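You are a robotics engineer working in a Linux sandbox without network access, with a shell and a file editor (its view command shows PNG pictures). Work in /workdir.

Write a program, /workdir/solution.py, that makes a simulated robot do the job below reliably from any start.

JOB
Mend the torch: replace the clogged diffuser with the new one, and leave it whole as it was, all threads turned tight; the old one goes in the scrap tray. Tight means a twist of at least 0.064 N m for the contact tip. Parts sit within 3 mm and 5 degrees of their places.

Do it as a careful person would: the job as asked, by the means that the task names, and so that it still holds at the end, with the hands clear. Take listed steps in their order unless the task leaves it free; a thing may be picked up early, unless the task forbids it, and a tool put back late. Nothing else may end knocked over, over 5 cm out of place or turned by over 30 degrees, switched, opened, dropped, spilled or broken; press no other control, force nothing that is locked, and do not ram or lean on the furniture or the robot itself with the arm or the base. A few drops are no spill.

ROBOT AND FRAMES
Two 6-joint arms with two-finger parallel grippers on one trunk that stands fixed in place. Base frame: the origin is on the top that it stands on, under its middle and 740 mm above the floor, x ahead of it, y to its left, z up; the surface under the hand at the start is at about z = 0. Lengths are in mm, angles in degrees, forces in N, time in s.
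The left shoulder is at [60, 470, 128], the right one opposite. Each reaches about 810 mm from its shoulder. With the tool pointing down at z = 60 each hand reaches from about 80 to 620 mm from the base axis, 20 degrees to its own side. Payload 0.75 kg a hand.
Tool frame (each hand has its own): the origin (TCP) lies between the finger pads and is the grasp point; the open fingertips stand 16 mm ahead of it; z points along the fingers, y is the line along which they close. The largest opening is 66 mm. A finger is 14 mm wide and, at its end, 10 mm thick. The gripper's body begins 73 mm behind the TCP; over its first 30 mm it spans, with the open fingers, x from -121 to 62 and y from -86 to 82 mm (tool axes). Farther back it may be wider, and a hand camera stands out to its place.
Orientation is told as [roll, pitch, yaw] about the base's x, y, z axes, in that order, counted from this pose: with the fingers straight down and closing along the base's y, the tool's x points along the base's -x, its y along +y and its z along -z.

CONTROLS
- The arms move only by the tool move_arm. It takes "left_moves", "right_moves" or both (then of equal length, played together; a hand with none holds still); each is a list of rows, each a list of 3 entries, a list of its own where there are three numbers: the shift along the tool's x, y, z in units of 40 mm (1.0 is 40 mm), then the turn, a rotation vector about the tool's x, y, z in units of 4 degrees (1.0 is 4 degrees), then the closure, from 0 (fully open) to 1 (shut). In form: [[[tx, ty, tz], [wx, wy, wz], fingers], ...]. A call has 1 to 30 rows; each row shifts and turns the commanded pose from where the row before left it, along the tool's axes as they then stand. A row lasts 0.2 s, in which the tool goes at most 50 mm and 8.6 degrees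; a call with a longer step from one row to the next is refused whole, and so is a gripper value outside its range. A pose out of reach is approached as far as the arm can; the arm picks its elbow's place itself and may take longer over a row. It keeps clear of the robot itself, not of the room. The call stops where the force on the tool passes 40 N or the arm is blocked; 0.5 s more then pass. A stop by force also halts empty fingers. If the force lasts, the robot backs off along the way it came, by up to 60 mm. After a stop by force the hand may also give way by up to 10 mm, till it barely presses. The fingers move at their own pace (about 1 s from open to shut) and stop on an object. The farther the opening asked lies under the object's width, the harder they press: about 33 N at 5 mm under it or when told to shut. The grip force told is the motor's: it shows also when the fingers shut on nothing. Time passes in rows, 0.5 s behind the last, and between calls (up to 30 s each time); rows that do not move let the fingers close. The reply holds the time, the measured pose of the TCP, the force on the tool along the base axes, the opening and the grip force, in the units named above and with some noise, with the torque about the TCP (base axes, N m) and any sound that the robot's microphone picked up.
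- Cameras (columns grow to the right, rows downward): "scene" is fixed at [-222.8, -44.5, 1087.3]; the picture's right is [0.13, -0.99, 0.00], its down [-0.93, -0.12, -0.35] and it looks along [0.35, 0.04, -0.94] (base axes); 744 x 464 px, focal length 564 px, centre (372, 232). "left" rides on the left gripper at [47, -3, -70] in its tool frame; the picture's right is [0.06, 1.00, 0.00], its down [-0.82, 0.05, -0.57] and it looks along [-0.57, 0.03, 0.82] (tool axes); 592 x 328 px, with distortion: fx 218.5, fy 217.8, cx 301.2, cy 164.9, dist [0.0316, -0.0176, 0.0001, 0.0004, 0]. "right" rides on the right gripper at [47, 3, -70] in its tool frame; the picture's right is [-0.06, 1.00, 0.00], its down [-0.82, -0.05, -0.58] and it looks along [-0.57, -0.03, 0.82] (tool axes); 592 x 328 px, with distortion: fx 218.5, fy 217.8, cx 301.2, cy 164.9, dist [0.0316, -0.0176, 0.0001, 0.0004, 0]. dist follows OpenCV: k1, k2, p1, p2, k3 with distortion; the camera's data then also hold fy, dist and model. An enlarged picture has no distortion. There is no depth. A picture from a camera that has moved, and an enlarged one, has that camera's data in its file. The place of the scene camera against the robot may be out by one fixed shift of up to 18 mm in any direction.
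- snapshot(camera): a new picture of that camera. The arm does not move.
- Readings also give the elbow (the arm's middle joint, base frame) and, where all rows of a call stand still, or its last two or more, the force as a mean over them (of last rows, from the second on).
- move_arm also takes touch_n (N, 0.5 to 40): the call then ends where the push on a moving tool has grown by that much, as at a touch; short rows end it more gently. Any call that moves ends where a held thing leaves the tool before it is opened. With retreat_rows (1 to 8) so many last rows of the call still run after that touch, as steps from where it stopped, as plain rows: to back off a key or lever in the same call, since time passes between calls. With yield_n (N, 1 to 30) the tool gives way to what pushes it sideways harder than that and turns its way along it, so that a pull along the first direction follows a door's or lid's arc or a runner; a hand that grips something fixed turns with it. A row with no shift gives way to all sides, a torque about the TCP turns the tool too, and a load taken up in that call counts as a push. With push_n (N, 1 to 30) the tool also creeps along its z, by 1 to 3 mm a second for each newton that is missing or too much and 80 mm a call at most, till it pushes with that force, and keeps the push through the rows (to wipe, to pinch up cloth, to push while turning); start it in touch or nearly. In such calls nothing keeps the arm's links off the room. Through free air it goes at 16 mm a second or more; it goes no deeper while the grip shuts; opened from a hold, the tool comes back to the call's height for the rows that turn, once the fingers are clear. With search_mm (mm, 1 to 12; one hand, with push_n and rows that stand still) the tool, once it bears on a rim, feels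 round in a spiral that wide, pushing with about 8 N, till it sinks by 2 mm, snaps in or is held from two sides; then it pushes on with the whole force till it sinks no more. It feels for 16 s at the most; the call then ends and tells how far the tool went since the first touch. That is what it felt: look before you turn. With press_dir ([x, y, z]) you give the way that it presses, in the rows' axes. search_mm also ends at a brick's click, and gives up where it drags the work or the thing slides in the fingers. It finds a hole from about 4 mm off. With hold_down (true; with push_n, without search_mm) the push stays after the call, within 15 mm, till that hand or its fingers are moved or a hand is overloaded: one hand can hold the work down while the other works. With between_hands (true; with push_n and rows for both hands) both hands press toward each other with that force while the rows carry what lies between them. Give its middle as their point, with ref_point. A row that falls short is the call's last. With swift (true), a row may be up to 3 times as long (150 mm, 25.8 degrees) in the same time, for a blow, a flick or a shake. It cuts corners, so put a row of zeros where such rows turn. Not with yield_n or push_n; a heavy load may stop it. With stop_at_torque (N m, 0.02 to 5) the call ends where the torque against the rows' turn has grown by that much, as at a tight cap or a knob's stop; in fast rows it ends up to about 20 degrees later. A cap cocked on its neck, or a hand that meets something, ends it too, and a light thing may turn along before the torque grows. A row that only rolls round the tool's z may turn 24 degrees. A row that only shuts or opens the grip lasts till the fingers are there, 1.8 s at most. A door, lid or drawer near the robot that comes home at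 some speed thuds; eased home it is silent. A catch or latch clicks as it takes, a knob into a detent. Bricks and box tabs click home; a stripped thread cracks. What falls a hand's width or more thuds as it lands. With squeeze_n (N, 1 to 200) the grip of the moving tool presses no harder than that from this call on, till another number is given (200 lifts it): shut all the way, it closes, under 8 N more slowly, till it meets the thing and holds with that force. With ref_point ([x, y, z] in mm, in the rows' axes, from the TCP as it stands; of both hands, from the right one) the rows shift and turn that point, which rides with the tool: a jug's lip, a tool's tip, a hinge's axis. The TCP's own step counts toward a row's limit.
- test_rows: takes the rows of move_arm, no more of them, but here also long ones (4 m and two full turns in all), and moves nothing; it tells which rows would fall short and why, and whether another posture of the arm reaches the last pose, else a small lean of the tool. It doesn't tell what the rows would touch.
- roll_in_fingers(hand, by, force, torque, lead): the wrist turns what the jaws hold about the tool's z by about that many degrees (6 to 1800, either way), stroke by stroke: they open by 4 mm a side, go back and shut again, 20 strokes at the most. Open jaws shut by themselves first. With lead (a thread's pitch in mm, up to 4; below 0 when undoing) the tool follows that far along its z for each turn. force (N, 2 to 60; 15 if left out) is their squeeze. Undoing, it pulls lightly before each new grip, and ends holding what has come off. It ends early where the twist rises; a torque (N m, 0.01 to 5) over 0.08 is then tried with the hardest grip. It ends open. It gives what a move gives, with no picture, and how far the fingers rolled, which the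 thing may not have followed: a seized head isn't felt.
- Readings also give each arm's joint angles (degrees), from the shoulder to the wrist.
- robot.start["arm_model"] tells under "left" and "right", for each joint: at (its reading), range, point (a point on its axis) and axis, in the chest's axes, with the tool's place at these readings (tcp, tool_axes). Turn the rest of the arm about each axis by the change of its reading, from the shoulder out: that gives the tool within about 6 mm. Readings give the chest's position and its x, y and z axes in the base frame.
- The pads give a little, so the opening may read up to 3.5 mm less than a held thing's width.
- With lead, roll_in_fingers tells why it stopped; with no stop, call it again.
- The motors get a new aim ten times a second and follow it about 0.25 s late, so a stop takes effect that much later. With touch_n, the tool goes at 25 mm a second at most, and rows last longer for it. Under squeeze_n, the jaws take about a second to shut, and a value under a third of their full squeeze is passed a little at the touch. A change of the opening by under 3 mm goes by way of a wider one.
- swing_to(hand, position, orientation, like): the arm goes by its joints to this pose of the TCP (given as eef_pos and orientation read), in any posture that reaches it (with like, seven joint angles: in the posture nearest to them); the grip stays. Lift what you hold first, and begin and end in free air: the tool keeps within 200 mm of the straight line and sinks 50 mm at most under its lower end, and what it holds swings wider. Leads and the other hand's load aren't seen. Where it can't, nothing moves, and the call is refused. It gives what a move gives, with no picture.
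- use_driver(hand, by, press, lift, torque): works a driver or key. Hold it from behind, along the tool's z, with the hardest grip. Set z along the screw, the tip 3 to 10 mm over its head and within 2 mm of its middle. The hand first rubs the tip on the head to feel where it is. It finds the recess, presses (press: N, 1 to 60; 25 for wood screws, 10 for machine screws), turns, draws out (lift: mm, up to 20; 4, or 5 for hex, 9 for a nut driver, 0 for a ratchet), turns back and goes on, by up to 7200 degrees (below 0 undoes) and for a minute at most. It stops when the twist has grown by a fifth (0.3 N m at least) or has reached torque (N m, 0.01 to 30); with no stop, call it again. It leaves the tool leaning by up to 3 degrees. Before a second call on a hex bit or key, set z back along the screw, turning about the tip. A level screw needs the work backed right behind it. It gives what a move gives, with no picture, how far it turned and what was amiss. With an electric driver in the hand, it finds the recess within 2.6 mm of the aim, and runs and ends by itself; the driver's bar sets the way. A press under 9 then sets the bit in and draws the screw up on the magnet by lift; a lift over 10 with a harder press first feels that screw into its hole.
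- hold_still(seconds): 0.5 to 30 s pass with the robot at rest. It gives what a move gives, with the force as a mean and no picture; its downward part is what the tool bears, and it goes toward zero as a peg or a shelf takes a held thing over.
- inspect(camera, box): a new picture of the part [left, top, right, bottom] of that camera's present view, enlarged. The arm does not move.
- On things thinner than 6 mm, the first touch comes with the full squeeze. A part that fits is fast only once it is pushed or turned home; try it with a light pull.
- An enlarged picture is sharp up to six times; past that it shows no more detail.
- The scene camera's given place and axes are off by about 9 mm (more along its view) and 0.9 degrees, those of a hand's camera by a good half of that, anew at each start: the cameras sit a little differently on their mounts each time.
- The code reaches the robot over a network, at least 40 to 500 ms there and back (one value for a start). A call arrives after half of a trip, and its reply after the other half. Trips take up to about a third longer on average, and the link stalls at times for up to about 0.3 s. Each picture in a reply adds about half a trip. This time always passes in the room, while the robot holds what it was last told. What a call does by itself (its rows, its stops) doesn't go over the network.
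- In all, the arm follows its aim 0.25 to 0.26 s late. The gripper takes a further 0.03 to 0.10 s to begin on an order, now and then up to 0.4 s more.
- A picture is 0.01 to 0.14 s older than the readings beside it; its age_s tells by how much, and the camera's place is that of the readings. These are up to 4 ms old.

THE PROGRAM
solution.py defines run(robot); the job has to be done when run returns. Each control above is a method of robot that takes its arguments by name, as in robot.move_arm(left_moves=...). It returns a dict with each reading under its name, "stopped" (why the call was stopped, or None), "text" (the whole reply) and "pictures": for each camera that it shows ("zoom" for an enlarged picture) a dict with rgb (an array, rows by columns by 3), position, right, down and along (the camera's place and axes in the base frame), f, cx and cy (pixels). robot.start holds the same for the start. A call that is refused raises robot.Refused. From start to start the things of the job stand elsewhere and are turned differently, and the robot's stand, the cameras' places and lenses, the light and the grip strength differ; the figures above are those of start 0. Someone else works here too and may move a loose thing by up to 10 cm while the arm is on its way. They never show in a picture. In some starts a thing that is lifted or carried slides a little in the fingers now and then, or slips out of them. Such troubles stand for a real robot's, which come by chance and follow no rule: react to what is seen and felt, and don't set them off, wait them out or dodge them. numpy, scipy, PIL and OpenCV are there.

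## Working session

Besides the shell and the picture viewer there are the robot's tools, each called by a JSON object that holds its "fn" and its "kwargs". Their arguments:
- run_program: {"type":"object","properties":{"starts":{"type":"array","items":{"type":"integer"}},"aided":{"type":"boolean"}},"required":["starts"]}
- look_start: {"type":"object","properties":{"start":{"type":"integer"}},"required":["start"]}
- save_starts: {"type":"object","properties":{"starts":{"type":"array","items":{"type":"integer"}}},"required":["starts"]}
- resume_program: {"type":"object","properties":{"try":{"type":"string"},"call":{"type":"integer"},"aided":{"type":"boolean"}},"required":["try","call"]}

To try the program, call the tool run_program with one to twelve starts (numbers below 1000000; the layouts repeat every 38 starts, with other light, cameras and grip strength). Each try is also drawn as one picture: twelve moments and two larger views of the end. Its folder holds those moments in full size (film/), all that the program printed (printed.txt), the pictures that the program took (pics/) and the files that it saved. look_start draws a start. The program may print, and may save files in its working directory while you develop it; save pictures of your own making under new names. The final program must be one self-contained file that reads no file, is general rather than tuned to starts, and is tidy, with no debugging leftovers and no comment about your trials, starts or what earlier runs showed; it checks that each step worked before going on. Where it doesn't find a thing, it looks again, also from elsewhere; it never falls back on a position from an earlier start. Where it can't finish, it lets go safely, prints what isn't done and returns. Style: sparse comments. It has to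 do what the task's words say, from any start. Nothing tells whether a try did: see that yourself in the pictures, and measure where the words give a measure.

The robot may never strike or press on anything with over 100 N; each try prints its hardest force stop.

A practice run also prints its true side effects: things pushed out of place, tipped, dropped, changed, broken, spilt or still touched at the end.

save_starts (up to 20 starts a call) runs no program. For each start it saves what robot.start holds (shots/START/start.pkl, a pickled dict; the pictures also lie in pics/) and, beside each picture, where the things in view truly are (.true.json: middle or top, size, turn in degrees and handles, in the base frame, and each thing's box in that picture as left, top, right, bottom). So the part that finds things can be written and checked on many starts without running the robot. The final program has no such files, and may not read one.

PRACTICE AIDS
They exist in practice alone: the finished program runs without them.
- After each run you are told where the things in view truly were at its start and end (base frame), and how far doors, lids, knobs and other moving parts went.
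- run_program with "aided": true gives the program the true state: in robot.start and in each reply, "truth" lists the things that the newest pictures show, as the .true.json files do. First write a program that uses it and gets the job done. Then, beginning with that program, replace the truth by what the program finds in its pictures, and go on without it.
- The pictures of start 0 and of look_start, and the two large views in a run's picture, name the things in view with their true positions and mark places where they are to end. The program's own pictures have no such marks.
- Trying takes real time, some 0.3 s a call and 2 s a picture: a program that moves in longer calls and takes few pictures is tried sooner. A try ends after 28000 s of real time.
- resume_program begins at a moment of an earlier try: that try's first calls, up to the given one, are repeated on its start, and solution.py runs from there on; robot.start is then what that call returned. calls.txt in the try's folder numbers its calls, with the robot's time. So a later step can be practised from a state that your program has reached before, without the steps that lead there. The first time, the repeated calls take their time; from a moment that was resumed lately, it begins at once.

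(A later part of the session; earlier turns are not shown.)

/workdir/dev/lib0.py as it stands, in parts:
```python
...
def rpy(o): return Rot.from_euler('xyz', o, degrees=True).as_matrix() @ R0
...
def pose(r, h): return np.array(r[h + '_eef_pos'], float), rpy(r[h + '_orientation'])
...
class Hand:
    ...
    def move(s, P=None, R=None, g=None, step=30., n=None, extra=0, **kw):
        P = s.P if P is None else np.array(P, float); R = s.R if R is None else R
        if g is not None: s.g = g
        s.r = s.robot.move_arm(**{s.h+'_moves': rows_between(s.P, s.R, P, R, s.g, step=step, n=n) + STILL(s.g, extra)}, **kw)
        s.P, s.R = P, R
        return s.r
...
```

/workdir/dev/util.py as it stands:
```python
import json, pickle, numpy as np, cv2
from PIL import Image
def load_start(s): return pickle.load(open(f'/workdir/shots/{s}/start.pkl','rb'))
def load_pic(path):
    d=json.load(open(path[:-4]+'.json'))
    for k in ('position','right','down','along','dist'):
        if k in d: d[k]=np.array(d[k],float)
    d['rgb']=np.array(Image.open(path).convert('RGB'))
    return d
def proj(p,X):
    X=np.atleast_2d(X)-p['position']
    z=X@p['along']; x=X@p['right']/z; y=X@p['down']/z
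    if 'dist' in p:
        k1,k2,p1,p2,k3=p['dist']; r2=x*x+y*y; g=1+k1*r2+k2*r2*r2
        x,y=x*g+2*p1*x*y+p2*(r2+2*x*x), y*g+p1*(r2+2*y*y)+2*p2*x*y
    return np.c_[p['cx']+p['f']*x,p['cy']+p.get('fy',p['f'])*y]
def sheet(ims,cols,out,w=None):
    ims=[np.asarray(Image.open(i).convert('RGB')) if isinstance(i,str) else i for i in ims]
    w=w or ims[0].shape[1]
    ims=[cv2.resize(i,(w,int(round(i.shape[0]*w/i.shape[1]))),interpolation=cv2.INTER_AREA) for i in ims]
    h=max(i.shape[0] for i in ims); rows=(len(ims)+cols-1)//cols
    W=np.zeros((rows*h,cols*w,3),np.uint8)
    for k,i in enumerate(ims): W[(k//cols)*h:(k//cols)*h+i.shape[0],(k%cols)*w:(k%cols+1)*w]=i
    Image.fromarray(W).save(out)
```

View /workdir/pics/t.png

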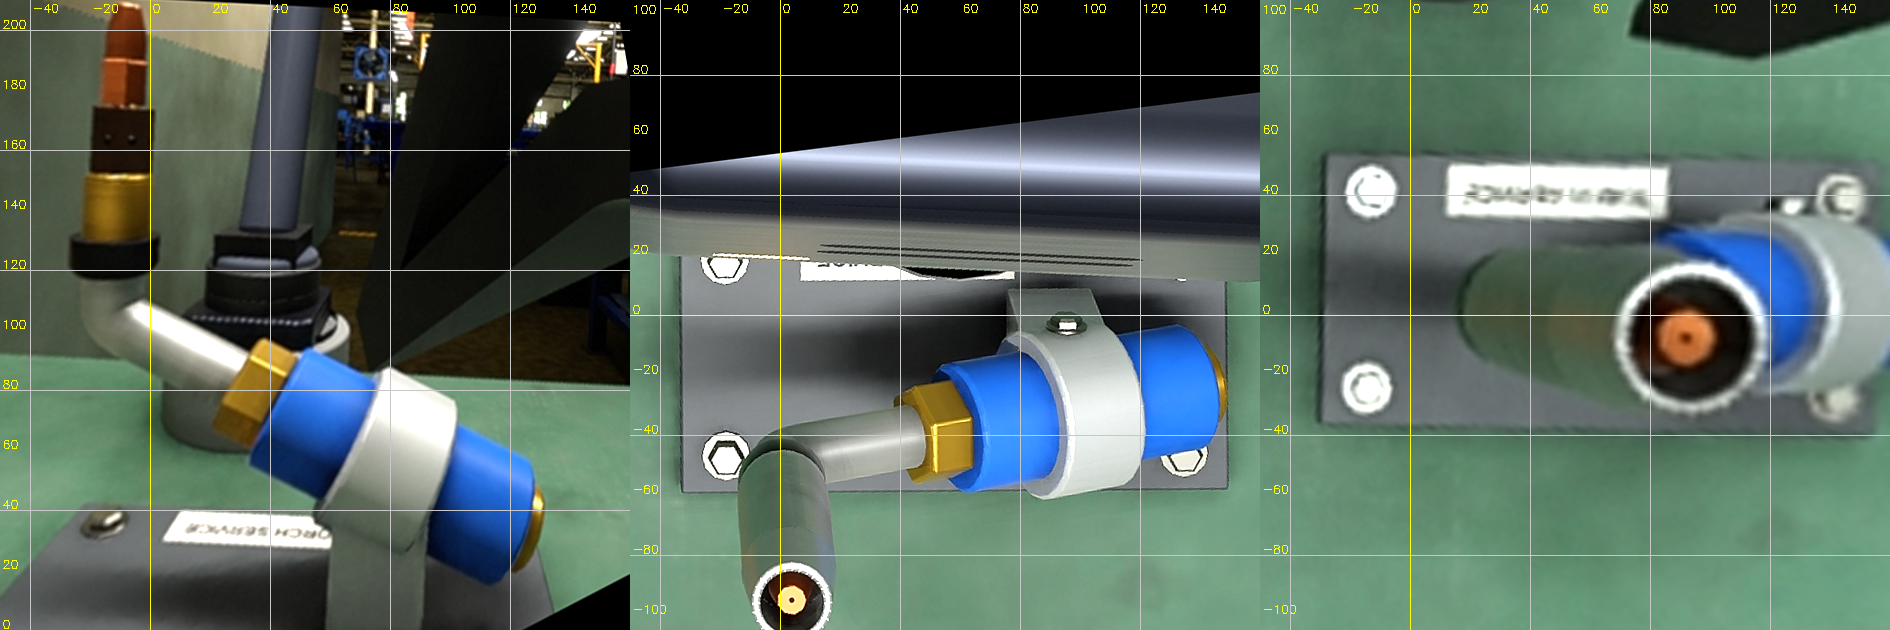

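```bash
cd /workdir; cat > dev/eng.py <<'EOF'
import math
import cv2
import numpy as np
from scipy.ndimage import gaussian_filter1d, maximum_filter1d
from scipy.spatial.transform import Rotation

X, Y, Z = np.eye(3)

def unit(v):
    return v / np.linalg.norm(v, axis=-1, keepdims=True)

def frame(R=np.eye(3), p=(0, 0, 0)):
    T = np.eye(4)
    T[:3, :3], T[:3, 3] = R, p
    return T

def turn(rotvec):
    return Rotation.from_rotvec(rotvec).as_matrix()

def twist(d):
    return frame(turn(d[3:]), d[:3])

def untwist(T):
    return np.r_[T[:3, 3], Rotation.from_matrix(T[:3, :3]).as_rotvec()]

def apply(T, P):
    return np.asarray(P, float) @ T[:3, :3].T + T[:3, 3]

inv = np.linalg.inv

class View:
    def __init__(self, pic):
        rgb, self.f = pic["rgb"], float(pic["f"])
        self.c = np.array([pic["cx"], pic["cy"]], float) - 0.5
        if pic.get("dist") is not None:
            K = np.array([[self.f, 0, self.c[0]], [0, pic.get("fy", self.f), self.c[1]], [0, 0, 1]])
            flat = K.copy()
            flat[1, 1] = self.f
            maps = cv2.initUndistortRectifyMap(K, np.asarray(pic["dist"], float), None, flat, rgb.shape[1::-1], cv2.CV_32FC1)
            rgb = cv2.remap(rgb, *maps, cv2.INTER_CUBIC, borderMode=cv2.BORDER_REPLICATE)
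        self.rgb = rgb
        self.img = rgb.astype(np.float32)
        R = Rotation.from_matrix(np.column_stack([pic["right"], pic["down"], pic["along"]])).as_matrix()
        self.T = frame(R, pic["position"])

    def pixels(self, Pc):
        return self.c + self.f * Pc[..., :2] / np.maximum(Pc[..., 2:], 1.0)

    def inside(self, uv, margin=2):
        h, w = self.rgb.shape[:2]
        return (uv[..., 0] > margin) & (uv[..., 0] < w - 1 - margin) & (uv[..., 1] > margin) & (uv[..., 1] < h - 1 - margin)

    def sample(self, uv):
        uv = uv.astype(np.float32)
        return cv2.remap(self.img, uv[..., 0], uv[..., 1], cv2.INTER_LINEAR, borderMode=cv2.BORDER_REPLICATE)

def basis(a):
    u = unit(np.cross(a, Y if abs(a[1]) < 0.9 else X))
    return u, np.cross(a, u)

class Shape:
    """Edges to look for, and the solids that may hide them."""
    def __init__(self):
        self.fixed, self.sides, self.solids = [], [], []

    def line(self, a, b, n, tag):
        a, b = np.array(a, float), np.array(b, float)
        t = (np.arange(n)[:, None] + 1) / (n + 1)
        self.fixed.append((a + t * (b - a), np.tile(unit(b - a), (n, 1)), tag))

    def rectangle(self, x0, x1, y0, y1, z, step, tag):
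        c = [(x0, y0, z), (x1, y0, z), (x1, y1, z), (x0, y1, z)]
        for a, b in zip(c, c[1:] + c[:1]):
            self.line(a, b, max(3, int(math.dist(a, b) / step)), tag)

    def circle(self, centre, axis, r, n, tag):
        u, v = basis(axis)
        t = (np.arange(n)[:, None] + 0.5) * 2 * np.pi / n
        self.fixed.append((np.array(centre) + r * (np.cos(t) * u + np.sin(t) * v), np.cos(t) * v - np.sin(t) * u, tag))

    def cone(self, origin, axis, s0, s1, r0, r1, n=0, tag=None):
        part = (np.array(origin, float) + s0 * axis, axis, s1 - s0, r0, r1)
        self.solids.append(part)
        if n:
            self.sides.append((part, n, tag))

    def raw(self, eye):
        out = list(self.fixed)
        for (o, a, length, r0, r1), n, tag in self.sides:
            e = eye - o
            h = e @ a
            d = np.linalg.norm(e - h * a)
            u = (e - h * a) / max(d, 1e-6)
            c = np.clip((r0 + (r1 - r0) * h / length) / max(d, 1e-6), -1, 1)
            t = (np.arange(n)[:, None] + 1) / (n + 1)
            for sign in (1, -1):
                w = c * u + sign * math.sqrt(1 - c * c) * np.cross(a, u)
                along = length * a + (r1 - r0) * w
                out.append((o + r0 * w + t * along, np.tile(sign * unit(along), (n, 1)), tag))
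        return np.vstack([e[0] for e in out]), np.vstack([e[1] for e in out]), np.concatenate([[e[2]] * len(e[0]) for e in out])

    def hides(self, P, eye, shrink=0.25):
        D = eye - P
        hidden = np.zeros(len(P), bool)
        for o, a, length, r0, r1 in self.solids:
            h, dh = (P - o) @ a, D @ a
            dh = np.where(np.abs(dh) < 1e-6, 1e-6, dh)
            ta, tb = (0.2 - h) / dh, (length - 0.2 - h) / dh
            lo, hi = np.maximum(np.minimum(ta, tb), 0), np.minimum(np.maximum(ta, tb), 1)
            p, d = P - o - h[:, None] * a, D - dh[:, None] * a
            k = (r1 - r0) / length
            r, dr = r0 - shrink + k * h, k * dh
            A, B, C = (d * d).sum(1) - dr * dr, (p * d).sum(1) - r * dr, (p * p).sum(1) - r * r
            for t in (lo, hi, np.clip(-B / np.where(np.abs(A) < 1e-9, 1e-9, A), lo, hi)):
                hidden |= (hi > lo) & (A * t * t + 2 * B * t + C < 0)
        return hidden

def profiles(view, uv, normal, reach, blur=0.7):
    """Colour change across each edge sample, from -reach to +reach pixels."""
    d = np.arange(-reach - 2, reach + 3, dtype=float)
    tangent = normal[:, ::-1] * [1, -1]
    base = uv[:, None] + d[None, :, None] * normal[:, None]
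    col = sum(view.sample(base + k * tangent[:, None]) for k in (-2, -1, 0, 1, 2)) / 5
    grad = gaussian_filter1d(np.sqrt(col + 4), blur, axis=1, order=1)
    return d[2:-2], col[:, 2:-2], grad[:, 2:-2]

def project_edges(view, T, P, D):
    Pc, Dc = apply(T, P), D @ T[:3, :3].T
    uv = view.pixels(Pc)
    t = view.pixels(Pc + 0.1 * Dc) - uv
    t /= np.linalg.norm(t, axis=1, keepdims=True) + 1e-9
    return Pc, uv, t[:, ::-1] * [1, -1]

def peaks(view, uv, normal, reach):
    d, _, grad = profiles(view, uv, normal, reach)
    g = np.linalg.norm(grad, axis=2)
    top = (g[:, 1:-1] > g[:, :-2]) & (g[:, 1:-1] >= g[:, 2:])
    sub = 0.5 * (g[:, :-2] - g[:, 2:]) / np.minimum(g[:, :-2] - 2 * g[:, 1:-1] + g[:, 2:], -1e-6)
    return d[1:-1] + np.clip(sub, -0.5, 0.5), np.where(top, g[:, 1:-1], 0)

def fit_pose(view, shape, T, sigma, widths=(6, 4, 2.5, 1.5, 1, 0.7), mask=None):
    T0 = T
    for w in widths:
        eye = inv(T)[:3, 3]
        P, D, tag = shape.raw(eye)
        Pc, uv, n = project_edges(view, T, P, D)
        keep = view.inside(uv) & ~shape.hides(P, eye) & (Pc[:, 2] > 10)
        if mask is not None: keep &= ~mask(Pc)
        idx = np.flatnonzero(keep)
        P, Pc, uv, n = P[keep], Pc[keep], uv[keep], n[keep]
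        pos, g = peaks(view, uv, n, int(3 * w + 3))
        g = g / (g + 0.6) * (g > 0.12)
        grad = np.c_[n, -(n * Pc[:, :2]).sum(1) / Pc[:, 2]] * (view.f / Pc[:, 2:]) @ T[:3, :3]
        J = np.c_[grad, np.cross(P, grad)]
        off, x = untwist(inv(T0) @ T), np.zeros(6)
        for _ in range(5):
            score = g * np.exp(-0.5 * ((pos - (J @ x)[:, None]) / w) ** 2)
            best = score.argmax(1)
            rows = np.arange(len(best))
            target, wt = pos[rows, best], score[rows, best] / (score.sum(1) + 0.1) * score[rows, best] / (w * w)
            H = J.T @ (J * wt[:, None]) + np.diag(1 / sigma ** 2)
            x = np.linalg.solve(H, J.T @ (wt * target) - off / sigma ** 2)
        T = T @ twist(x)
    good = score[rows, best] > 0.1
    return T, dict(idx=idx, uv=uv + target[:, None] * n, n=n, wt=wt, good=good, tag=tag[idx], H=H)
EOF
cat > dev/calib.py <<'EOF'
import sys; sys.path.insert(0,'/workdir/dev')
from util import *; from eng import *
np.set_printoptions(precision=2,suppress=True,linewidth=200)
G=dict(x0=-35,x1=145,w=45,pz=8,bx0=-20,bx1=130,by=32,br=8,lx0=5,lx1=75,ly0=23,ly1=40,hz=103,ang=30,h0=58,h1=150,hr=20,c0=88,c1=118,cr=25,nr=10,
       col0=114,colr=14,bdr=10.5,bd1=145,dr=9,d1=167,hex1=182,tr0=6,tr1=3.7,nzr=13,nzk=185,nzt=11,nzi=9.5,postr=5,post1=167)
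def torch(g,parts):
    s=Shape(); O=np.zeros(3)
    s.rectangle(g['x0'],g['x1'],-g['w'],g['w'],g['pz'],6,'plate')
    s.rectangle(g['lx0'],g['lx1'],g['ly0'],g['ly1'],g['pz']+.3,4,'label')
    for x in (g['bx0'],g['bx1']):
        for y in (-g['by'],g['by']):
            s.circle([x,y,g['pz']+1],Z,g['br'],14,'bolt'); s.cone([x,y,0],Z,9,14,5.5,5.5)
    a=math.radians(g['ang']); a=np.array([math.cos(a),0,-math.sin(a)]); o=[0,0,g['hz']]
    s.cone(o,a,8,42,g['nr'],g['nr'],6,'neck'); s.cone(o,a,42,g['h0'],16,16)
    s.cone(o,a,g['h0']+2,g['c0'],g['hr'],g['hr'],8,'handle'); s.cone(o,a,g['c1'],g['h1']-3,g['hr'],g['hr'],8,'handle')
    s.cone(o,a,g['c0'],g['c1'],g['cr'],g['cr'],8,'clamp'); s.cone([92,0,0],Z,8,50,20,20)
    s.circle(o+a*g['c0'],a,g['cr'],30,'ring'); s.circle(o+a*g['c1'],a,g['cr'],30,'ring')
    s.cone(O,Z,95,114,10,10); s.cone(O,Z,g['col0'],125,g['colr'],g['colr'],4,'collar'); s.circle([0,0,g['col0']],Z,g['colr'],30,'collar')
    if 'nozzle' in parts:
        s.cone(O,Z,125,g['nzk'],g['nzr'],g['nzr'],16,'nozzle'); s.cone(O,Z,g['nzk'],201,g['nzr'],g['nzt'],5,'nozzle')
        s.circle([0,0,201],Z,g['nzt'],30,'rim'); s.circle([0,0,201],Z,g['nzi'],30,'rim')
        return s
    s.cone(O,Z,125,g['bd1'],g['bdr'],g['bdr'],8,'body'); s.circle([0,0,125],Z,g['bdr'],24,'body');  s.circle([0,0,125],Z,g['colr'],24,'collar')
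    if 'diffuser' in parts:
        s.cone(O,Z,145,g['d1'],g['dr'],g['dr'],8,'diffuser'); s.circle([0,0,g['bd1']],Z,g['dr'],24,'diffuser')
    else:
        s.cone(O,Z,145,g['post1'],g['postr'],g['postr'],8,'post'); s.circle([0,0,g['post1']],Z,g['postr'],24,'post')
    if 'tip' in parts:
        s.cone(O,Z,167,g['hex1'],6.5,6.5); s.cone(O,Z,g['hex1'],199,g['tr0'],g['tr1'],8,'tip'); s.circle([0,0,199],Z,g['tr1'],20,'tip')
    return s
def draw(v,shape,T,info=None,k=2):
    im=cv2.resize(cv2.convertScaleAbs(v.rgb,alpha=1.3),None,fx=k,fy=k,interpolation=cv2.INTER_CUBIC)
    eye=inv(T)[:3,3]; P,D,tag=shape.raw(eye); uv=v.pixels(apply(T,P)); vis=~shape.hides(P,eye)
    good=np.zeros(len(P),bool)
    if info: good[info['idx'][info['good']]]=True
    for u,gd in zip(uv[vis],good[vis]):
        if abs(u).max()<3000: cv2.circle(im,(int(((u[0]+.5)*k-.5)*16),int(((u[1]+.5)*k-.5)*16)),18,(255,255,0) if gd else (255,0,255),-1,cv2.LINE_AA,4)
    return im
def coarse(v,shape,T,R=40):
    eye=inv(T)[:3,3]; P,D,tag=shape.raw(eye); Pc,uv,n=project_edges(v,T,P,D)
    k=~shape.hides(P,eye)&np.isin(tag,['plate','label','bolt','handle','clamp']); uv,n=uv[k],n[k]
    I=cv2.GaussianBlur(np.sqrt(v.img+4),(0,0),1.5); gx=cv2.Sobel(I,-1,1,0)/8; gy=cv2.Sobel(I,-1,0,1)/8
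    pad=300; gx=np.pad(gx,((pad,pad),(pad,pad),(0,0))); gy=np.pad(gy,((pad,pad),(pad,pad),(0,0)))
    acc=np.zeros((2*R+1,2*R+1))
    for (x,y),(a,b) in zip(np.rint(uv).astype(int)+pad,n):
        if x<R or y<R or x+R>=gx.shape[1] or y+R>=gx.shape[0]: continue
        A=gx[y-R:y+R+1,x-R:x+R+1]; B=gy[y-R:y+R+1,x-R:x+R+1]
        m=np.linalg.norm(a*A+b*B,axis=2); t=np.linalg.norm(b*A-a*B,axis=2)
        acc+=np.maximum(m-t,0)/(m+.25)
    j,i=np.unravel_index(acc.argmax(),acc.shape); c=uv.mean(0)
    r0=unit(np.r_[(c-v.c)/v.f,1]); r1=unit(np.r_[(c+[i-R,j-R]-v.c)/v.f,1])
    return frame(turn(np.cross(r0,r1)))@T
WA=frame(turn([0,0,np.pi/2]),[145,-10,0])
if __name__=='__main__':
    L=[('005','005_right','nozzle'),('005','011_zoom','nozzle'),('005','012_left','nozzle'),('007','049_zoom','diffuser tip'),('007','048_left','diffuser tip'),('007','054_left','diffuser tip'),('007','059_zoom','diffuser tip'),('007','043_left','diffuser tip'),('003','008_zoom','nozzle'),('006','007_right','nozzle')]
    ims=[];st=[]
    for r,f,parts in L:
        v=View(load_pic(f'runs/{r}_start0/pics/{f}.png')); s=torch(G,parts); T0=inv(v.T)@WA
        T=coarse(v,s,T0,int(min(100,v.f*.2)))
        T,info=fit_pose(v,s,T,np.r_[15,15,15,.07,.07,.07],widths=(10,8,6,4,2.5,1.5,1))
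        print(f,info['good'].mean(),untwist(v.T@T@inv(WA))*[0,0,0,57.3,57.3,57.3])
        ims.append(draw(v,s,T,info,1)); st.append((r,f,parts,T))
    pickle.dump(st,open('dev/st.pkl','wb'))
    sheet(ims[:9],3,'pics/t.png',592)
EOF
python3 dev/calib.py
```

```text
005_right 0.943502824858757 [-0.    0.    0.    2.84  1.57 -1.11]
011_zoom 0.7657142857142857 [-0.    0.    0.    2.39  1.44 -1.05]
012_left 0.6888888888888889 [-0.    0.    0.    3.88 -1.53 -0.94]
049_zoom 0.7523219814241486 [ 0.   -0.    0.   -1.17 -0.35  2.52]
048_left 0.7925696594427245 [ 0.   -0.    0.   -1.13 -0.85  2.82]
054_left 0.8694267515923567 [-0.   -0.    0.    0.27  2.55 -0.46]
059_zoom 0.7417840375586855 [-0.    0.    0.    0.04  2.11 -1.26]
043_left 0.9095022624434389 [ 0.   -0.    0.    1.09  0.78  1.54]
008_zoom 0.6197916666666666 [ 0.    0.   -0.    1.22  0.66 -2.3 ]
007_right 0.8407079646017699 [-0.    0.    0.    2.41  2.03 -0.88]
```

View /workdir/pics/t.png

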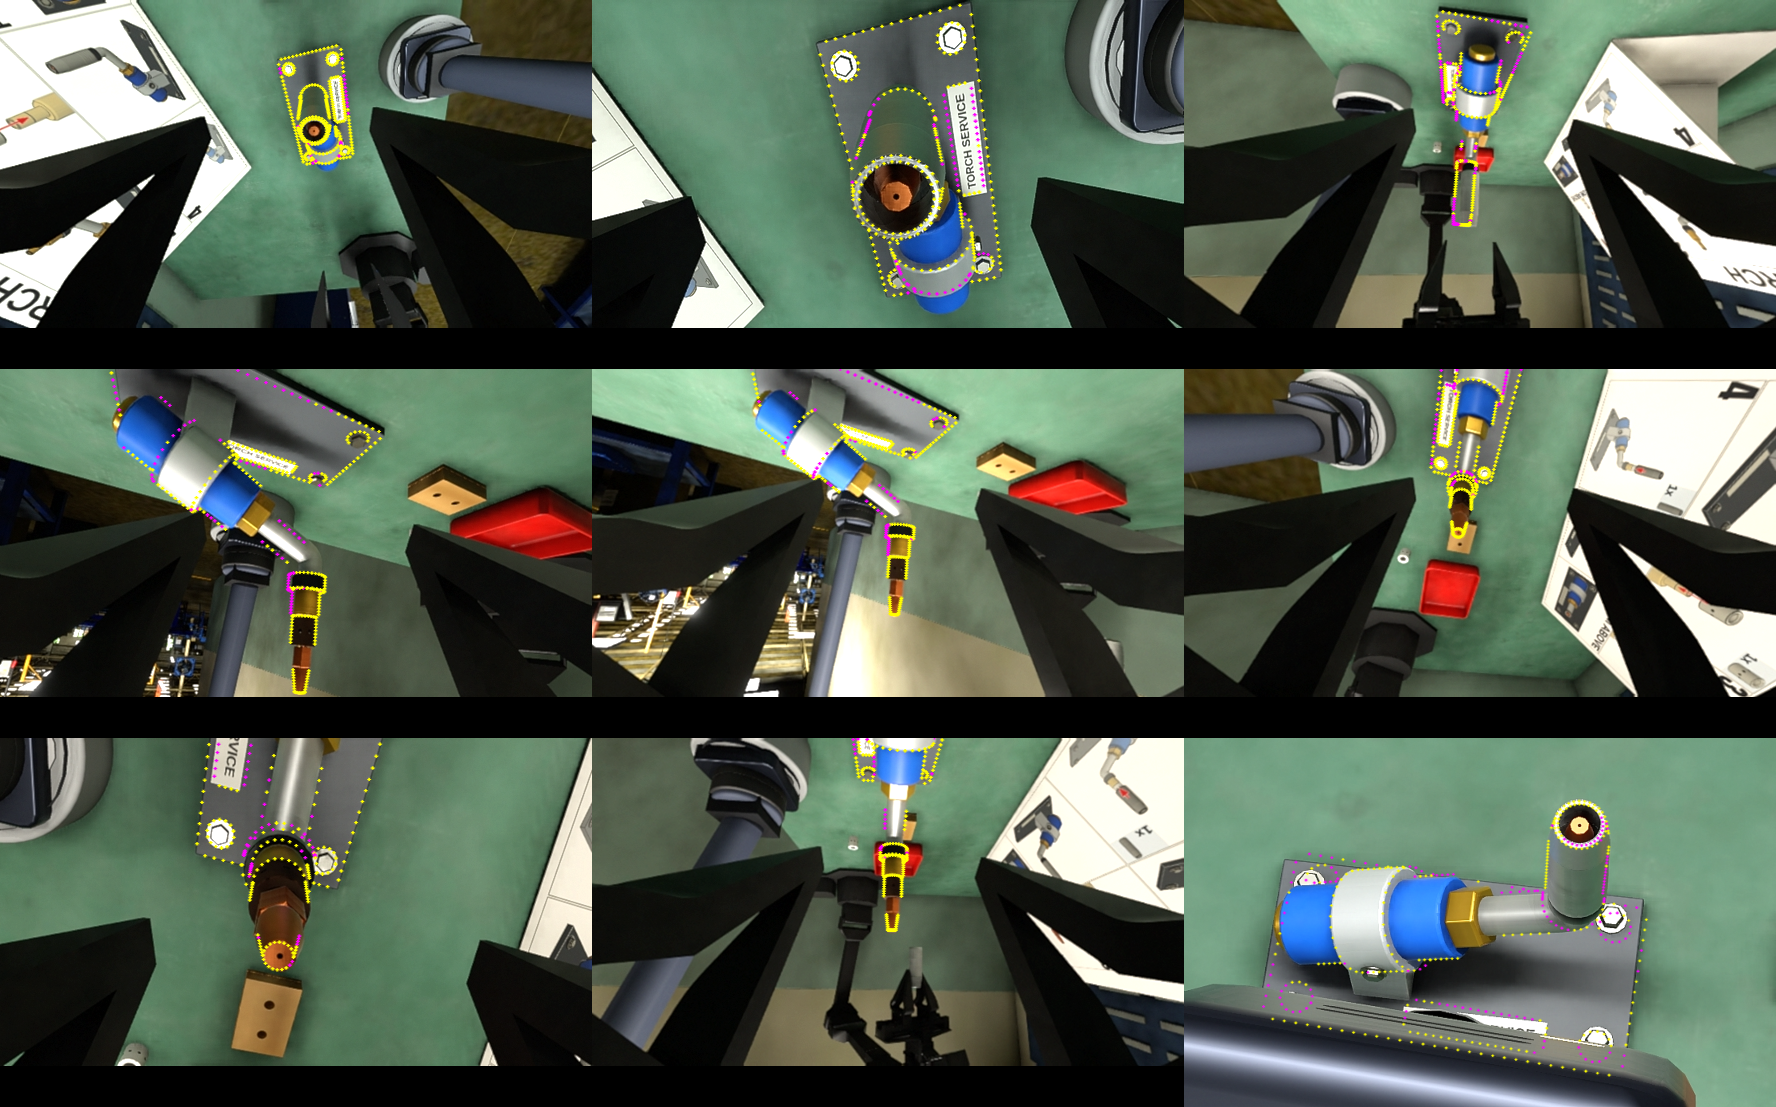

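```bash
cd /workdir; python3 - <<'EOF'
import sys; sys.path.insert(0,'dev')
from util import *; from eng import *; from lib0 import pose
ims=[]
for s in range(38):
    d=load_start(s)
    for h in ('left','right'):
        v=View(d['pictures'][h]); p,R=pose(d,h); M=inv(frame(R,p))@v.T
        if s<5: print(s,h,M[:3,3],M[:3,:3].T.round(3).tolist(),v.f,v.c,d['pictures'][h]['dist'])
        if s in (1,5,8,14,20,30): ims.append((np.sqrt(v.img/255)*255).astype(np.uint8))
sheet(ims,4,'pics/t.png',440)
EOF
```

```text
0 left [ 46.15  -2.1  -71.32] [[0.059, 0.998, 0.001], [-0.817, 0.048, -0.575], [-0.574, 0.033, 0.818]] 218.5 [300.7 164.4] [ 0.03 -0.02  0.    0.    0.  ]
0 right [ 48.44   2.47 -70.52] [[-0.06, 0.998, 0.0], [-0.816, -0.049, -0.576], [-0.575, -0.035, 0.818]] 218.5 [300.7 164.4] [ 0.03 -0.02  0.    0.    0.  ]
1 left [ 46.27  -3.35 -70.95] [[0.06, 0.998, 0.0], [-0.817, 0.05, -0.574], [-0.573, 0.035, 0.819]] 218.5 [300.7 164.4] [ 0.03 -0.02  0.    0.    0.  ]
1 right [ 47.68   3.55 -70.6 ] [[-0.06, 0.998, 0.001], [-0.817, -0.048, -0.575], [-0.574, -0.035, 0.818]] 218.5 [300.7 164.4] [ 0.03 -0.02  0.    0.    0.  ]
2 left [ 47.98  -3.37 -70.83] [[0.059, 0.998, 0.002], [-0.816, 0.05, -0.576], [-0.575, 0.032, 0.818]] 218.5 [300.7 164.4] [ 0.03 -0.02  0.    0.    0.  ]
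2 right [ 46.46   3.06 -70.24] [[-0.062, 0.998, 0.002], [-0.816, -0.049, -0.576], [-0.575, -0.037, 0.817]] 218.5 [300.7 164.4] [ 0.03 -0.02  0.    0.    0.  ]
3 left [ 46.85  -3.72 -71.01] [[0.059, 0.998, -0.001], [-0.817, 0.047, -0.575], [-0.574, 0.035, 0.818]] 218.5 [300.7 164.4] [ 0.03 -0.02  0.    0.    0.  ]
3 right [ 47.01   4.09 -70.32] [[-0.061, 0.998, -0.001], [-0.817, -0.05, -0.575], [-0.574, -0.034, 0.818]] 218.5 [300.7 164.4] [ 0.03 -0.02  0.    0.    0.  ]
4 left [ 47.3   -4.01 -71.44] [[0.06, 0.998, -0.0], [-0.817, 0.049, -0.575], [-0.574, 0.035, 0.818]] 218.5 [300.7 164.4] [ 0.03 -0.02  0.    0.    0.  ]
4 right [ 47.02   3.75 -70.51] [[-0.06, 0.998, -0.001], [-0.817, -0.05, -0.575], [-0.574, -0.034, 0.818]] 218.5 [300.7 164.4] [ 0.03 -0.02  0.    0.    0.  ]
```

View /workdir/pics/t.png

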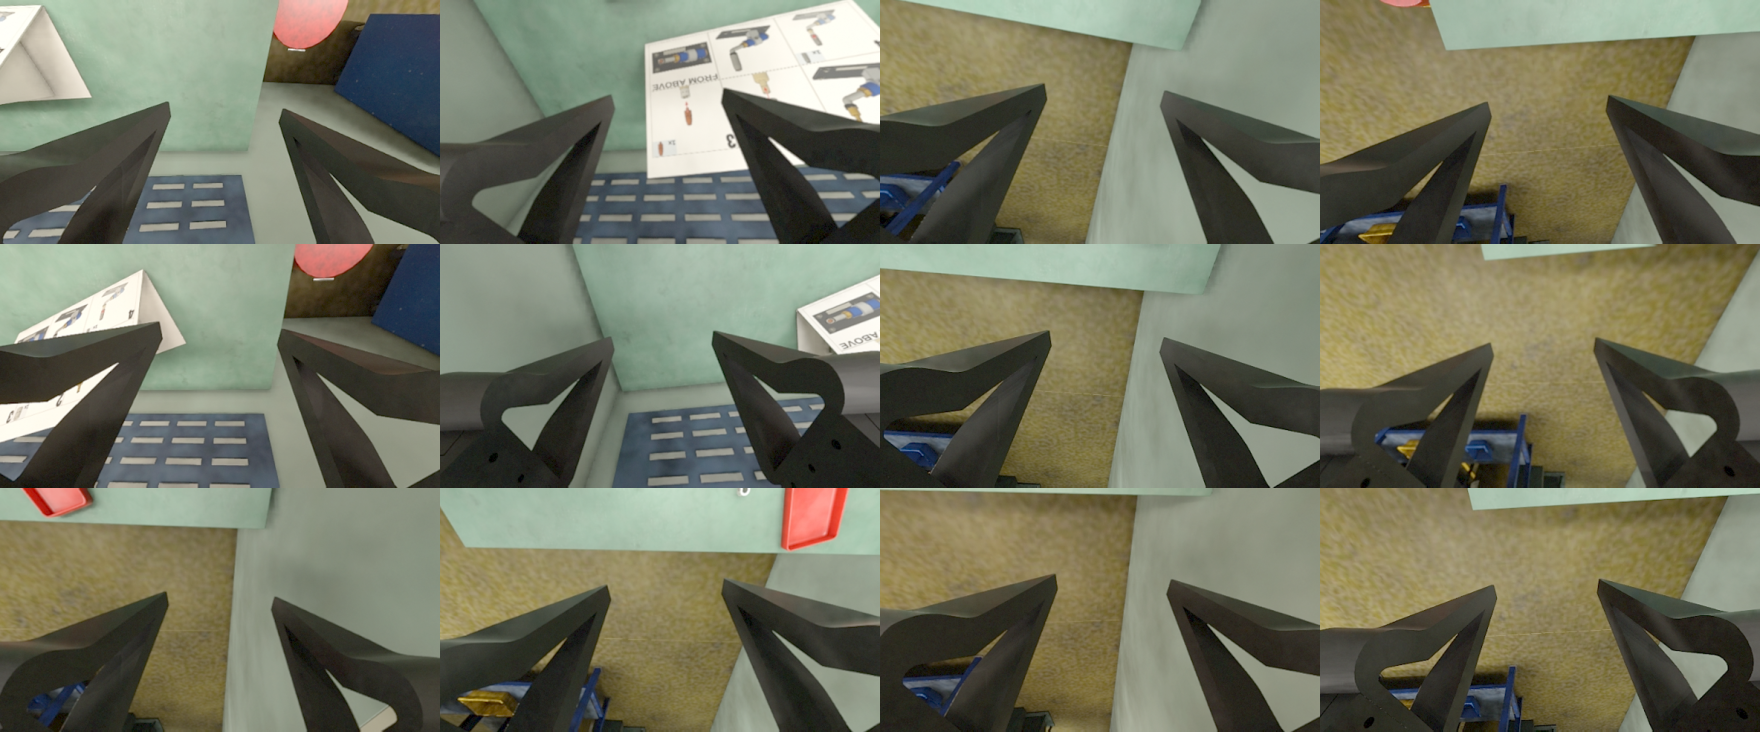

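```bash
cd /workdir; cat > dev/ba.py <<'EOF'
from eng import *
def bundle(items, G, free, make, iters, widths, gsig=3.0, verbose=True):
    # items: dict(v, T, T0, sigma, arg)
    G0=dict(G)
    for it in range(iters):
        S=np.zeros((len(free),)*2); b=np.zeros(len(free)); tot=0; n=0; store=[]
        for m in items:
            v=m['v']; sh=make(G,m['arg'])
            T,info=fit_pose(v,sh,m['T'],m['sigma'],widths=widths,T0=m['T0'],mask=m.get('mask')); m['T']=T; m['info']=info
            idx=info['idx']; eye=inv(T)[:3,3]
            def res(G_,T_):
                P=make(G_,m['arg']).raw(eye)[0][idx]
                return ((v.pixels(apply(T_,P))-info['uv'])*info['n']).sum(1)
            r=res(G,T); w=info['wt']
            P=sh.raw(eye)[0][idx]
            Jp=np.column_stack([(((v.pixels(apply(T@twist(np.eye(6)[k]*1e-4),P))-info['uv'])*info['n']).sum(1)-r)/1e-4 for k in range(6)])
            Jg=np.column_stack([(res({**G,k:G[k]+1e-3},T)-r)/1e-3 for k in free])
            off=untwist(inv(m['T0'])@T)
            Hpp=Jp.T@(Jp*w[:,None])+np.diag(1/m['sigma']**2); Hpg=Jp.T@(Jg*w[:,None]); bp=-Jp.T@(w*r)-off/m['sigma']**2
            S+=Jg.T@(Jg*w[:,None])-Hpg.T@np.linalg.solve(Hpp,Hpg); b+=-Jg.T@(w*r)-Hpg.T@np.linalg.solve(Hpp,bp)
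            tot+=(w*r*r).sum(); n+=w.sum(); store.append((Hpp,Hpg,bp))
        S+=np.eye(len(free))/gsig**2; b-=np.array([G[k]-G0[k] for k in free])/gsig**2
        d=np.linalg.solve(S,b)
        for k,x in zip(free,d): G[k]+=x
        for m,(Hpp,Hpg,bp) in zip(items,store): m['T']=m['T']@twist(np.linalg.solve(Hpp,bp-Hpg@d))
    if verbose: print('rms %.3f good %.3f'%((tot/n)**.5,np.mean([m['info']['good'].mean() for m in items])),' '.join('%s=%.2f(%.2f)'%(k,G[k],s) for k,s in zip(free,np.sqrt(np.diag(inv(S))))))
    return G
EOF
sed -i 's/def fit_pose(view, shape, T, sigma, widths=(6, 4, 2.5, 1.5, 1, 0.7), mask=None):/def fit_pose(view, shape, T, sigma, widths=(6, 4, 2.5, 1.5, 1, 0.7), mask=None, T0=None):/; s/^    T0 = T$/    T0 = T if T0 is None else T0/' dev/eng.py
cat > dev/fing.py <<'EOF'
import sys; sys.path.insert(0,'/workdir/dev')
from util import *; from ba import *; from calib import draw
def mount(h):
    s=1 if h=='left' else -1
    R=np.array([[.06*s,.998,0],[-.8165,.049*s,-.5752],[-.5742,.0345*s,.818]]).T
    return frame(Rotation.from_matrix(R).as_matrix(),[47,-3*s,-70.5])
F=dict(xa=5,xb=-5,zt=16,yi=0,yo=2,nx=13,ny=12,fx=-13,fy=2,ex=12,ey=2)
def fingers(g,w):
    s=Shape()
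    for k in (1,-1):
        y=w/2
        s.line([g['xa'],k*(y+g['yo']),g['zt']],[g['nx'],k*(y+g['ny']),g['zt']-30],14,'near')
        s.line([g['xa'],k*(y+g['yi']),g['zt']],[g['xb'],k*(y+g['yi']),g['zt']],6,'tip')
        s.line([g['xb'],k*(y+g['yi']),g['zt']],[g['fx'],k*(y+g['fy']),g['zt']-40],14,'far')
    return s
def tips(v):
    lum=v.img.mean(2); out=[]
    L=np.log(cv2.GaussianBlur(lum,(0,0),1)+12)
    return L
def init(v,sh,T,R=45):
    L=tips(v); gx=cv2.Sobel(L,-1,1,0)/8; gy=cv2.Sobel(L,-1,0,1)/8
    P,D,tag=sh.raw(np.zeros(3)); Pc,uv,n=project_edges(v,T,P,D); 
    best=None
    for dx in np.arange(-9,9.1,1.5):
      for dz in np.arange(-9,9.1,1.5):
        dy=np.arange(-9,9.1,1)
        Q=P[None]+np.c_[0*dy+dx,dy,0*dy+dz][:,None]
        u=v.pixels(apply(T,Q)).astype(np.float32)
        a=cv2.remap(gx,u[...,0],u[...,1],1); b=cv2.remap(gy,u[...,0],u[...,1],1)
        m=a*n[:,0]+b*n[:,1]
        sg=np.sign(P[:,1])*np.where(tag=='near',-1,1)
        m=m*sg*SG
        sc=(m/(abs(m)+.05)).sum(1)
        if best is None or sc.max()>best[0]: best=(sc.max(),[dx,dy[sc.argmax()],dz])
    return T@frame(p=best[1]),best
SG=-1
if __name__=='__main__':
    items=[]
    for s in range(38):
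        d=load_start(s)
        for h in ('left','right'):
            v=View(d['pictures'][h]); T0=inv(mount(h)); T,b=init(v,fingers(F,66),T0)
            items.append(dict(v=v,T=T,T0=T0,sigma=np.r_[3,3,3,.006,.006,.006],arg=66,b=b))
    print([round(m['b'][0]) for m in items])
    free=['xa','xb','yi','yo','nx','ny','fx','fy','zt']
    bundle(items,F,free,fingers,4,(6,4,3)); bundle(items,F,free,fingers,4,(3,2,1.5)); bundle(items,F,free,fingers,6,(1.5,1,.7))
    E=np.array([untwist(inv(m['T0'])@m['T']) for m in items])*[1,1,1,57.3,57.3,57.3]
    print(E.mean(0),E.std(0),abs(E).max(0)); print(np.round([m['info']['good'].mean() for m in items],2))
    sheet([draw(m['v'],fingers(F,66),m['T'],m['info'],2)[130:530,150:1050] for m in items[:4]],2,'pics/t.png',800)
EOF
python3 dev/fing.py
```

```text
[46, 53, 59, 55, 45, 48, 57, 54, 56, 56, 54, 50, 55, 58, 55, 52, 52, 49, 55, 55, 53, 51, 56, 46, 53, 55, 50, 55, 56, 54, 54, 56, 55, 55, 56, 55, 57, 45, 55, 58, 57, 51, 57, 54, 50, 54, 57, 49, 47, 56, 52, 50, 49, 49, 55, 55, 59, 53, 50, 52, 51, 54, 54, 60, 55, 55, 55, 50, 59, 53, 48, 55, 54, 49, 37, 51]
rms 0.311 good 1.000 xa=13.49(0.85) xb=5.74(1.04) yi=-5.11(0.70) yo=-1.86(1.50) nx=19.80(0.84) ny=10.41(1.43) fx=-8.72(1.32) fy=-1.14(0.78) zt=2.16(1.82)
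rms 0.185 good 1.000 xa=18.92(0.80) xb=12.25(0.98) yi=-9.48(0.66) yo=-7.29(0.97) nx=25.04(0.80) ny=5.66(0.96) fx=-2.74(1.06) fy=-5.25(0.68) zt=-9.21(1.72)
rms 0.122 good 0.996 xa=23.50(0.79) xb=17.75(0.96) yi=-13.21(0.64) yo=-11.81(0.75) nx=29.62(0.79) ny=1.05(0.76) fx=3.02(1.00) fy=-9.11(0.65) zt=-18.92(1.69)
[ 0.27  0.23 -0.13 -0.04 -0.    0.03] [2.56 2.26 3.01 0.2  0.23 0.25] [6.   6.32 6.96 0.42 0.55 0.77]
[1.   1.   1.   1.   1.   1.   1.   1.   1.   1.   1.   1.   0.98 1.   1.   1.   1.   1.   0.98 1.   1.   1.   1.   1.   0.99 1.   0.98 1.   1.   0.97 1.   1.   1.   1.   1.   0.99 1.   1.   1.
 1.   1.   1.   0.99 0.99 0.98 0.98 1.   1.   0.97 1.   0.98 1.   1.   1.   1.   1.   1.   1.   0.98 1.   1.   1.   0.99 1.   1.   1.   1.   0.98 1.   1.   1.   1.   1.   0.99 1.   1.  ]
```

View /workdir/pics/t.png

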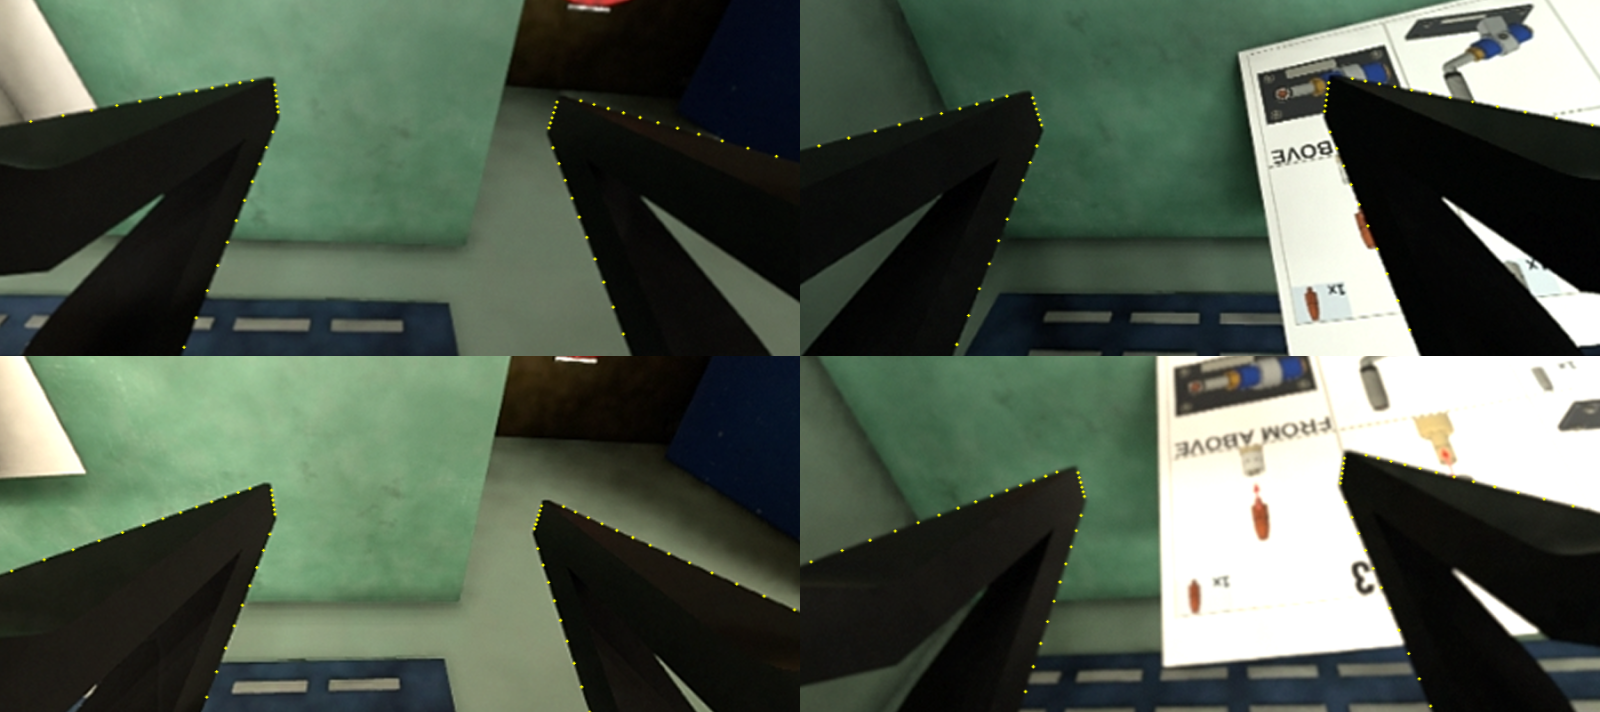

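```bash
cd /workdir
cat > dev/kin.py <<'EOF'
SIDE = {"left": -1, "right": 1}
UPPER, CRANK, FOREARM, HAND = math.hypot(59.55, 300), math.atan2(59.55, 300), 300.0, 199.7

def shoulder(side):
    return np.array([60.0, -470.0 * side, 128.0])

def forward(side, q):
    base = turn(side * q[0] * Z)
    fore = base @ turn((q[1] + q[2]) * Y)
    R = fore @ turn(side * q[3] * Z) @ turn(q[4] * Y) @ turn(side * q[5] * Z)
    return frame(R, shoulder(side) + UPPER * base @ turn((q[1] + CRANK) * Y) @ Z + FOREARM * fore[:, 2] + HAND * R[:, 2])

def inverse(side, T):
    w = T[:3, 3] - HAND * T[:3, 2] - shoulder(side)
    span = min(np.linalg.norm(w), UPPER + FOREARM - 1e-3)
    lean = math.atan2(math.hypot(w[0], w[1]), w[2])
    upper = lean - math.acos((UPPER ** 2 + span ** 2 - FOREARM ** 2) / (2 * UPPER * span))
    fore = lean + math.acos((FOREARM ** 2 + span ** 2 - UPPER ** 2) / (2 * FOREARM * span))
    waist = math.atan2(w[1], w[0])
    M = (turn(waist * Z) @ turn(fore * Y)).T @ T[:3, :3]
    return np.array([side * waist, upper - CRANK, fore - upper + CRANK, side * math.atan2(M[1, 2], M[0, 2]),
                     math.acos(np.clip(M[2, 2], -1, 1)), side * math.atan2(M[2, 1], -M[2, 0])])
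EOF
cat > dev/log.py <<'EOF'
class Rec:
    def __init__(s, robot): s.robot = robot; s.start = robot.start; s.Refused = robot.Refused; s.log = []; s.tag = None
    def __getattr__(s, name):
        def call(**kw):
            r = getattr(s.robot, name)(**kw); s.log.append((name, kw, s.tag, r)); return r
        return call
    def save(s):
        pickle.dump((s.start, s.log), open('log.pkl', 'wb'))
EOF
cat dev/lib0.py dev/eng.py dev/kin.py dev/log.py - > solution.py <<'EOF'
def run(robot):
    robot = Rec(robot)
    r = robot.start
    T = {t['name']: t for t in r['truth']}
    c = np.array(T['steel gas nozzle']['centre'])
    for h in ('right', 'left'):
        A = Hand(robot, h); s = SIDE[h]
        yaw = math.degrees(math.atan2(c[1]+470*s, c[0]-60)); RR = rpy([0,0,yaw])
        home = np.array([200, -300*s, 300.])
        A.move(home, rpy([0,0,50*s]))
        for g in (0.8, 0.4, 0):
            A.move(g=g, extra=4); robot.tag = ('fing', h); robot.snapshot(camera=h); robot.tag = None
        A.move([c[0], c[1]-60*s, 290], RR); robot.tag = ('torch', h); robot.snapshot(camera=h); robot.tag = None
        A.move([c[0], c[1], 250], RR)
        for dy in (0, 35, -35, 0):
            A.move(R=rpy([0,0,yaw+dy]), extra=2); robot.tag = ('torch', h); robot.inspect(camera=h, box=[180,0,420,190]); robot.tag = None
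        q = inverse(s, frame(A.R, A.P))
        for j in range(6):
            for d in (1.5, -.4, -.4, -.4, -1.8, .4, .4, .4, .3):
                q[j] += math.radians(d); F = forward(s, q); robot.tag = ('step', h, j, q.copy()); A.move(F[:3,3], F[:3,:3]); robot.tag = None
                if d in (1.5, -1.8):
                    robot.tag = ('torch', h); robot.inspect(camera=h, box=[180,0,420,190]); robot.tag = None
        A.move(home, rpy([0,0,50*s]))
    robot.save()
EOF
```

```text
(no output)
```

{"fn": "run_program", "kwargs": {"starts": [0,2,3,8], "aided": true}}

```text
start 0: the program ran to its end; ended at 133 s after 170 calls; force stops 0; side effects: none; picture: runs/008_start0/film.png
truly, at the start (base frame, mm): new diffuser middle [74.0, -202.0, 11.0], turned 156.0 degrees; contact tip middle [145.0, -10.0, 179.0], turned -90.0 degrees; steel gas nozzle middle [145.0, -10.0, 163.0], turned -90.0 degrees; scrap tray top [165.0, -270.0, 4.0], turned -90.0 degrees; scrap tray middle [165.0, -270.0, 15.0], turned -90.0 degrees; leaflet middle [426.0, -57.0, 133.0], turned -78.0 degrees; tip block middle [165.0, -140.0, 8.0], turned -90.0 degrees
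truly, at the end (base frame, mm): new diffuser middle [74.0, -202.0, 11.0], turned 156.0 degrees; contact tip middle [145.0, -10.0, 179.0], turned -90.0 degrees; steel gas nozzle middle [145.0, -10.0, 163.0], turned -90.0 degrees; scrap tray top [165.0, -270.0, 4.0], turned -90.0 degrees; scrap tray middle [165.0, -270.0, 15.0], turned -90.0 degrees; tip block middle [165.0, -140.0, 8.0], turned -90.0 degrees; leaflet middle [426.0, -57.0, 133.0], turned -78.0 degrees

start 2: the program ran to its end; ended at 199 s after 170 calls; force stops 0; side effects: none; picture: runs/008_start2/film.png
truly, at the start (base frame, mm): new diffuser middle [94.0, -147.0, 11.0], turned 114.0 degrees; steel gas nozzle middle [145.0, -10.0, 163.0], turned -90.0 degrees; scrap tray top [165.0, -270.0, 4.0], turned -90.0 degrees; scrap tray middle [165.0, -270.0, 15.0], turned -90.0 degrees
truly, at the end (base frame, mm): new diffuser middle [94.0, -147.0, 11.0], turned 114.0 degrees; contact tip middle [145.0, -10.0, 179.0], turned -90.0 degrees; steel gas nozzle middle [145.0, -10.0, 163.0], turned -90.0 degrees; scrap tray top [165.0, -270.0, 4.0], turned -90.0 degrees; scrap tray middle [165.0, -270.0, 15.0], turned -90.0 degrees; tip block middle [165.0, -140.0, 8.0], turned -90.0 degrees; leaflet middle [319.0, 38.0, 133.0], turned -94.0 degrees

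start 3: the program ran to its end; ended at 147 s after 170 calls; force stops 0; side effects: none; picture: runs/008_start3/film.png
truly, at the start (base frame, mm): new diffuser middle [109.0, -104.0, 11.0], turned -127.0 degrees; steel gas nozzle middle [145.0, -10.0, 163.0], turned -90.0 degrees; scrap tray top [165.0, -270.0, 4.0], turned -90.0 degrees; scrap tray middle [165.0, -270.0, 15.0], turned -90.0 degrees; tip block middle [165.0, -140.0, 8.0], turned -90.0 degrees; leaflet middle [412.0, 10.0, 133.0], turned -98.0 degrees
truly, at the end (base frame, mm): new diffuser middle [109.0, -104.0, 11.0], turned -127.0 degrees; contact tip middle [145.0, -10.0, 179.0], turned -90.0 degrees; steel gas nozzle middle [145.0, -10.0, 163.0], turned -90.0 degrees; scrap tray top [165.0, -270.0, 4.0], turned -90.0 degrees; scrap tray middle [165.0, -270.0, 15.0], turned -90.0 degrees; tip block middle [165.0, -140.0, 8.0], turned -90.0 degrees; leaflet middle [412.0, 10.0, 133.0], turned -98.0 degrees

start 8: the program ran to its end; ended at 159 s after 170 calls; force stops 0; side effects: none; picture: runs/008_start8/film.png
truly, at the start (base frame, mm): new diffuser middle [14.0, -104.0, 11.0], turned 113.0 degrees; steel gas nozzle middle [145.0, -10.0, 163.0], turned -90.0 degrees; scrap tray top [165.0, -270.0, 4.0], turned -90.0 degrees; scrap tray middle [165.0, -270.0, 15.0], turned -90.0 degrees
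truly, at the end (base frame, mm): new diffuser middle [14.0, -104.0, 11.0], turned 113.0 degrees; contact tip middle [145.0, -10.0, 179.0], turned -90.0 degrees; steel gas nozzle middle [145.0, -10.0, 163.0], turned -90.0 degrees; scrap tray top [165.0, -270.0, 4.0], turned -90.0 degrees; scrap tray middle [165.0, -270.0, 15.0], turned -90.0 degrees; tip block middle [165.0, -140.0, 8.0], turned -90.0 degrees; leaflet middle [443.0, 119.0, 133.0], turned -71.0 degrees
```

```bash
cd /workdir; ls runs/008*; du -sh runs
```

```text
runs/008_start0:
calls.txt
film
film.png
log.pkl
pics
printed.txt
solution.py

runs/008_start2:
calls.txt
film
film.png
log.pkl
pics
printed.txt
solution.py

runs/008_start3:
calls.txt
film
film.png
log.pkl
pics
printed.txt
solution.py

runs/008_start8:
calls.txt
film
film.png
log.pkl
pics
printed.txt
solution.py
199M	runs
```

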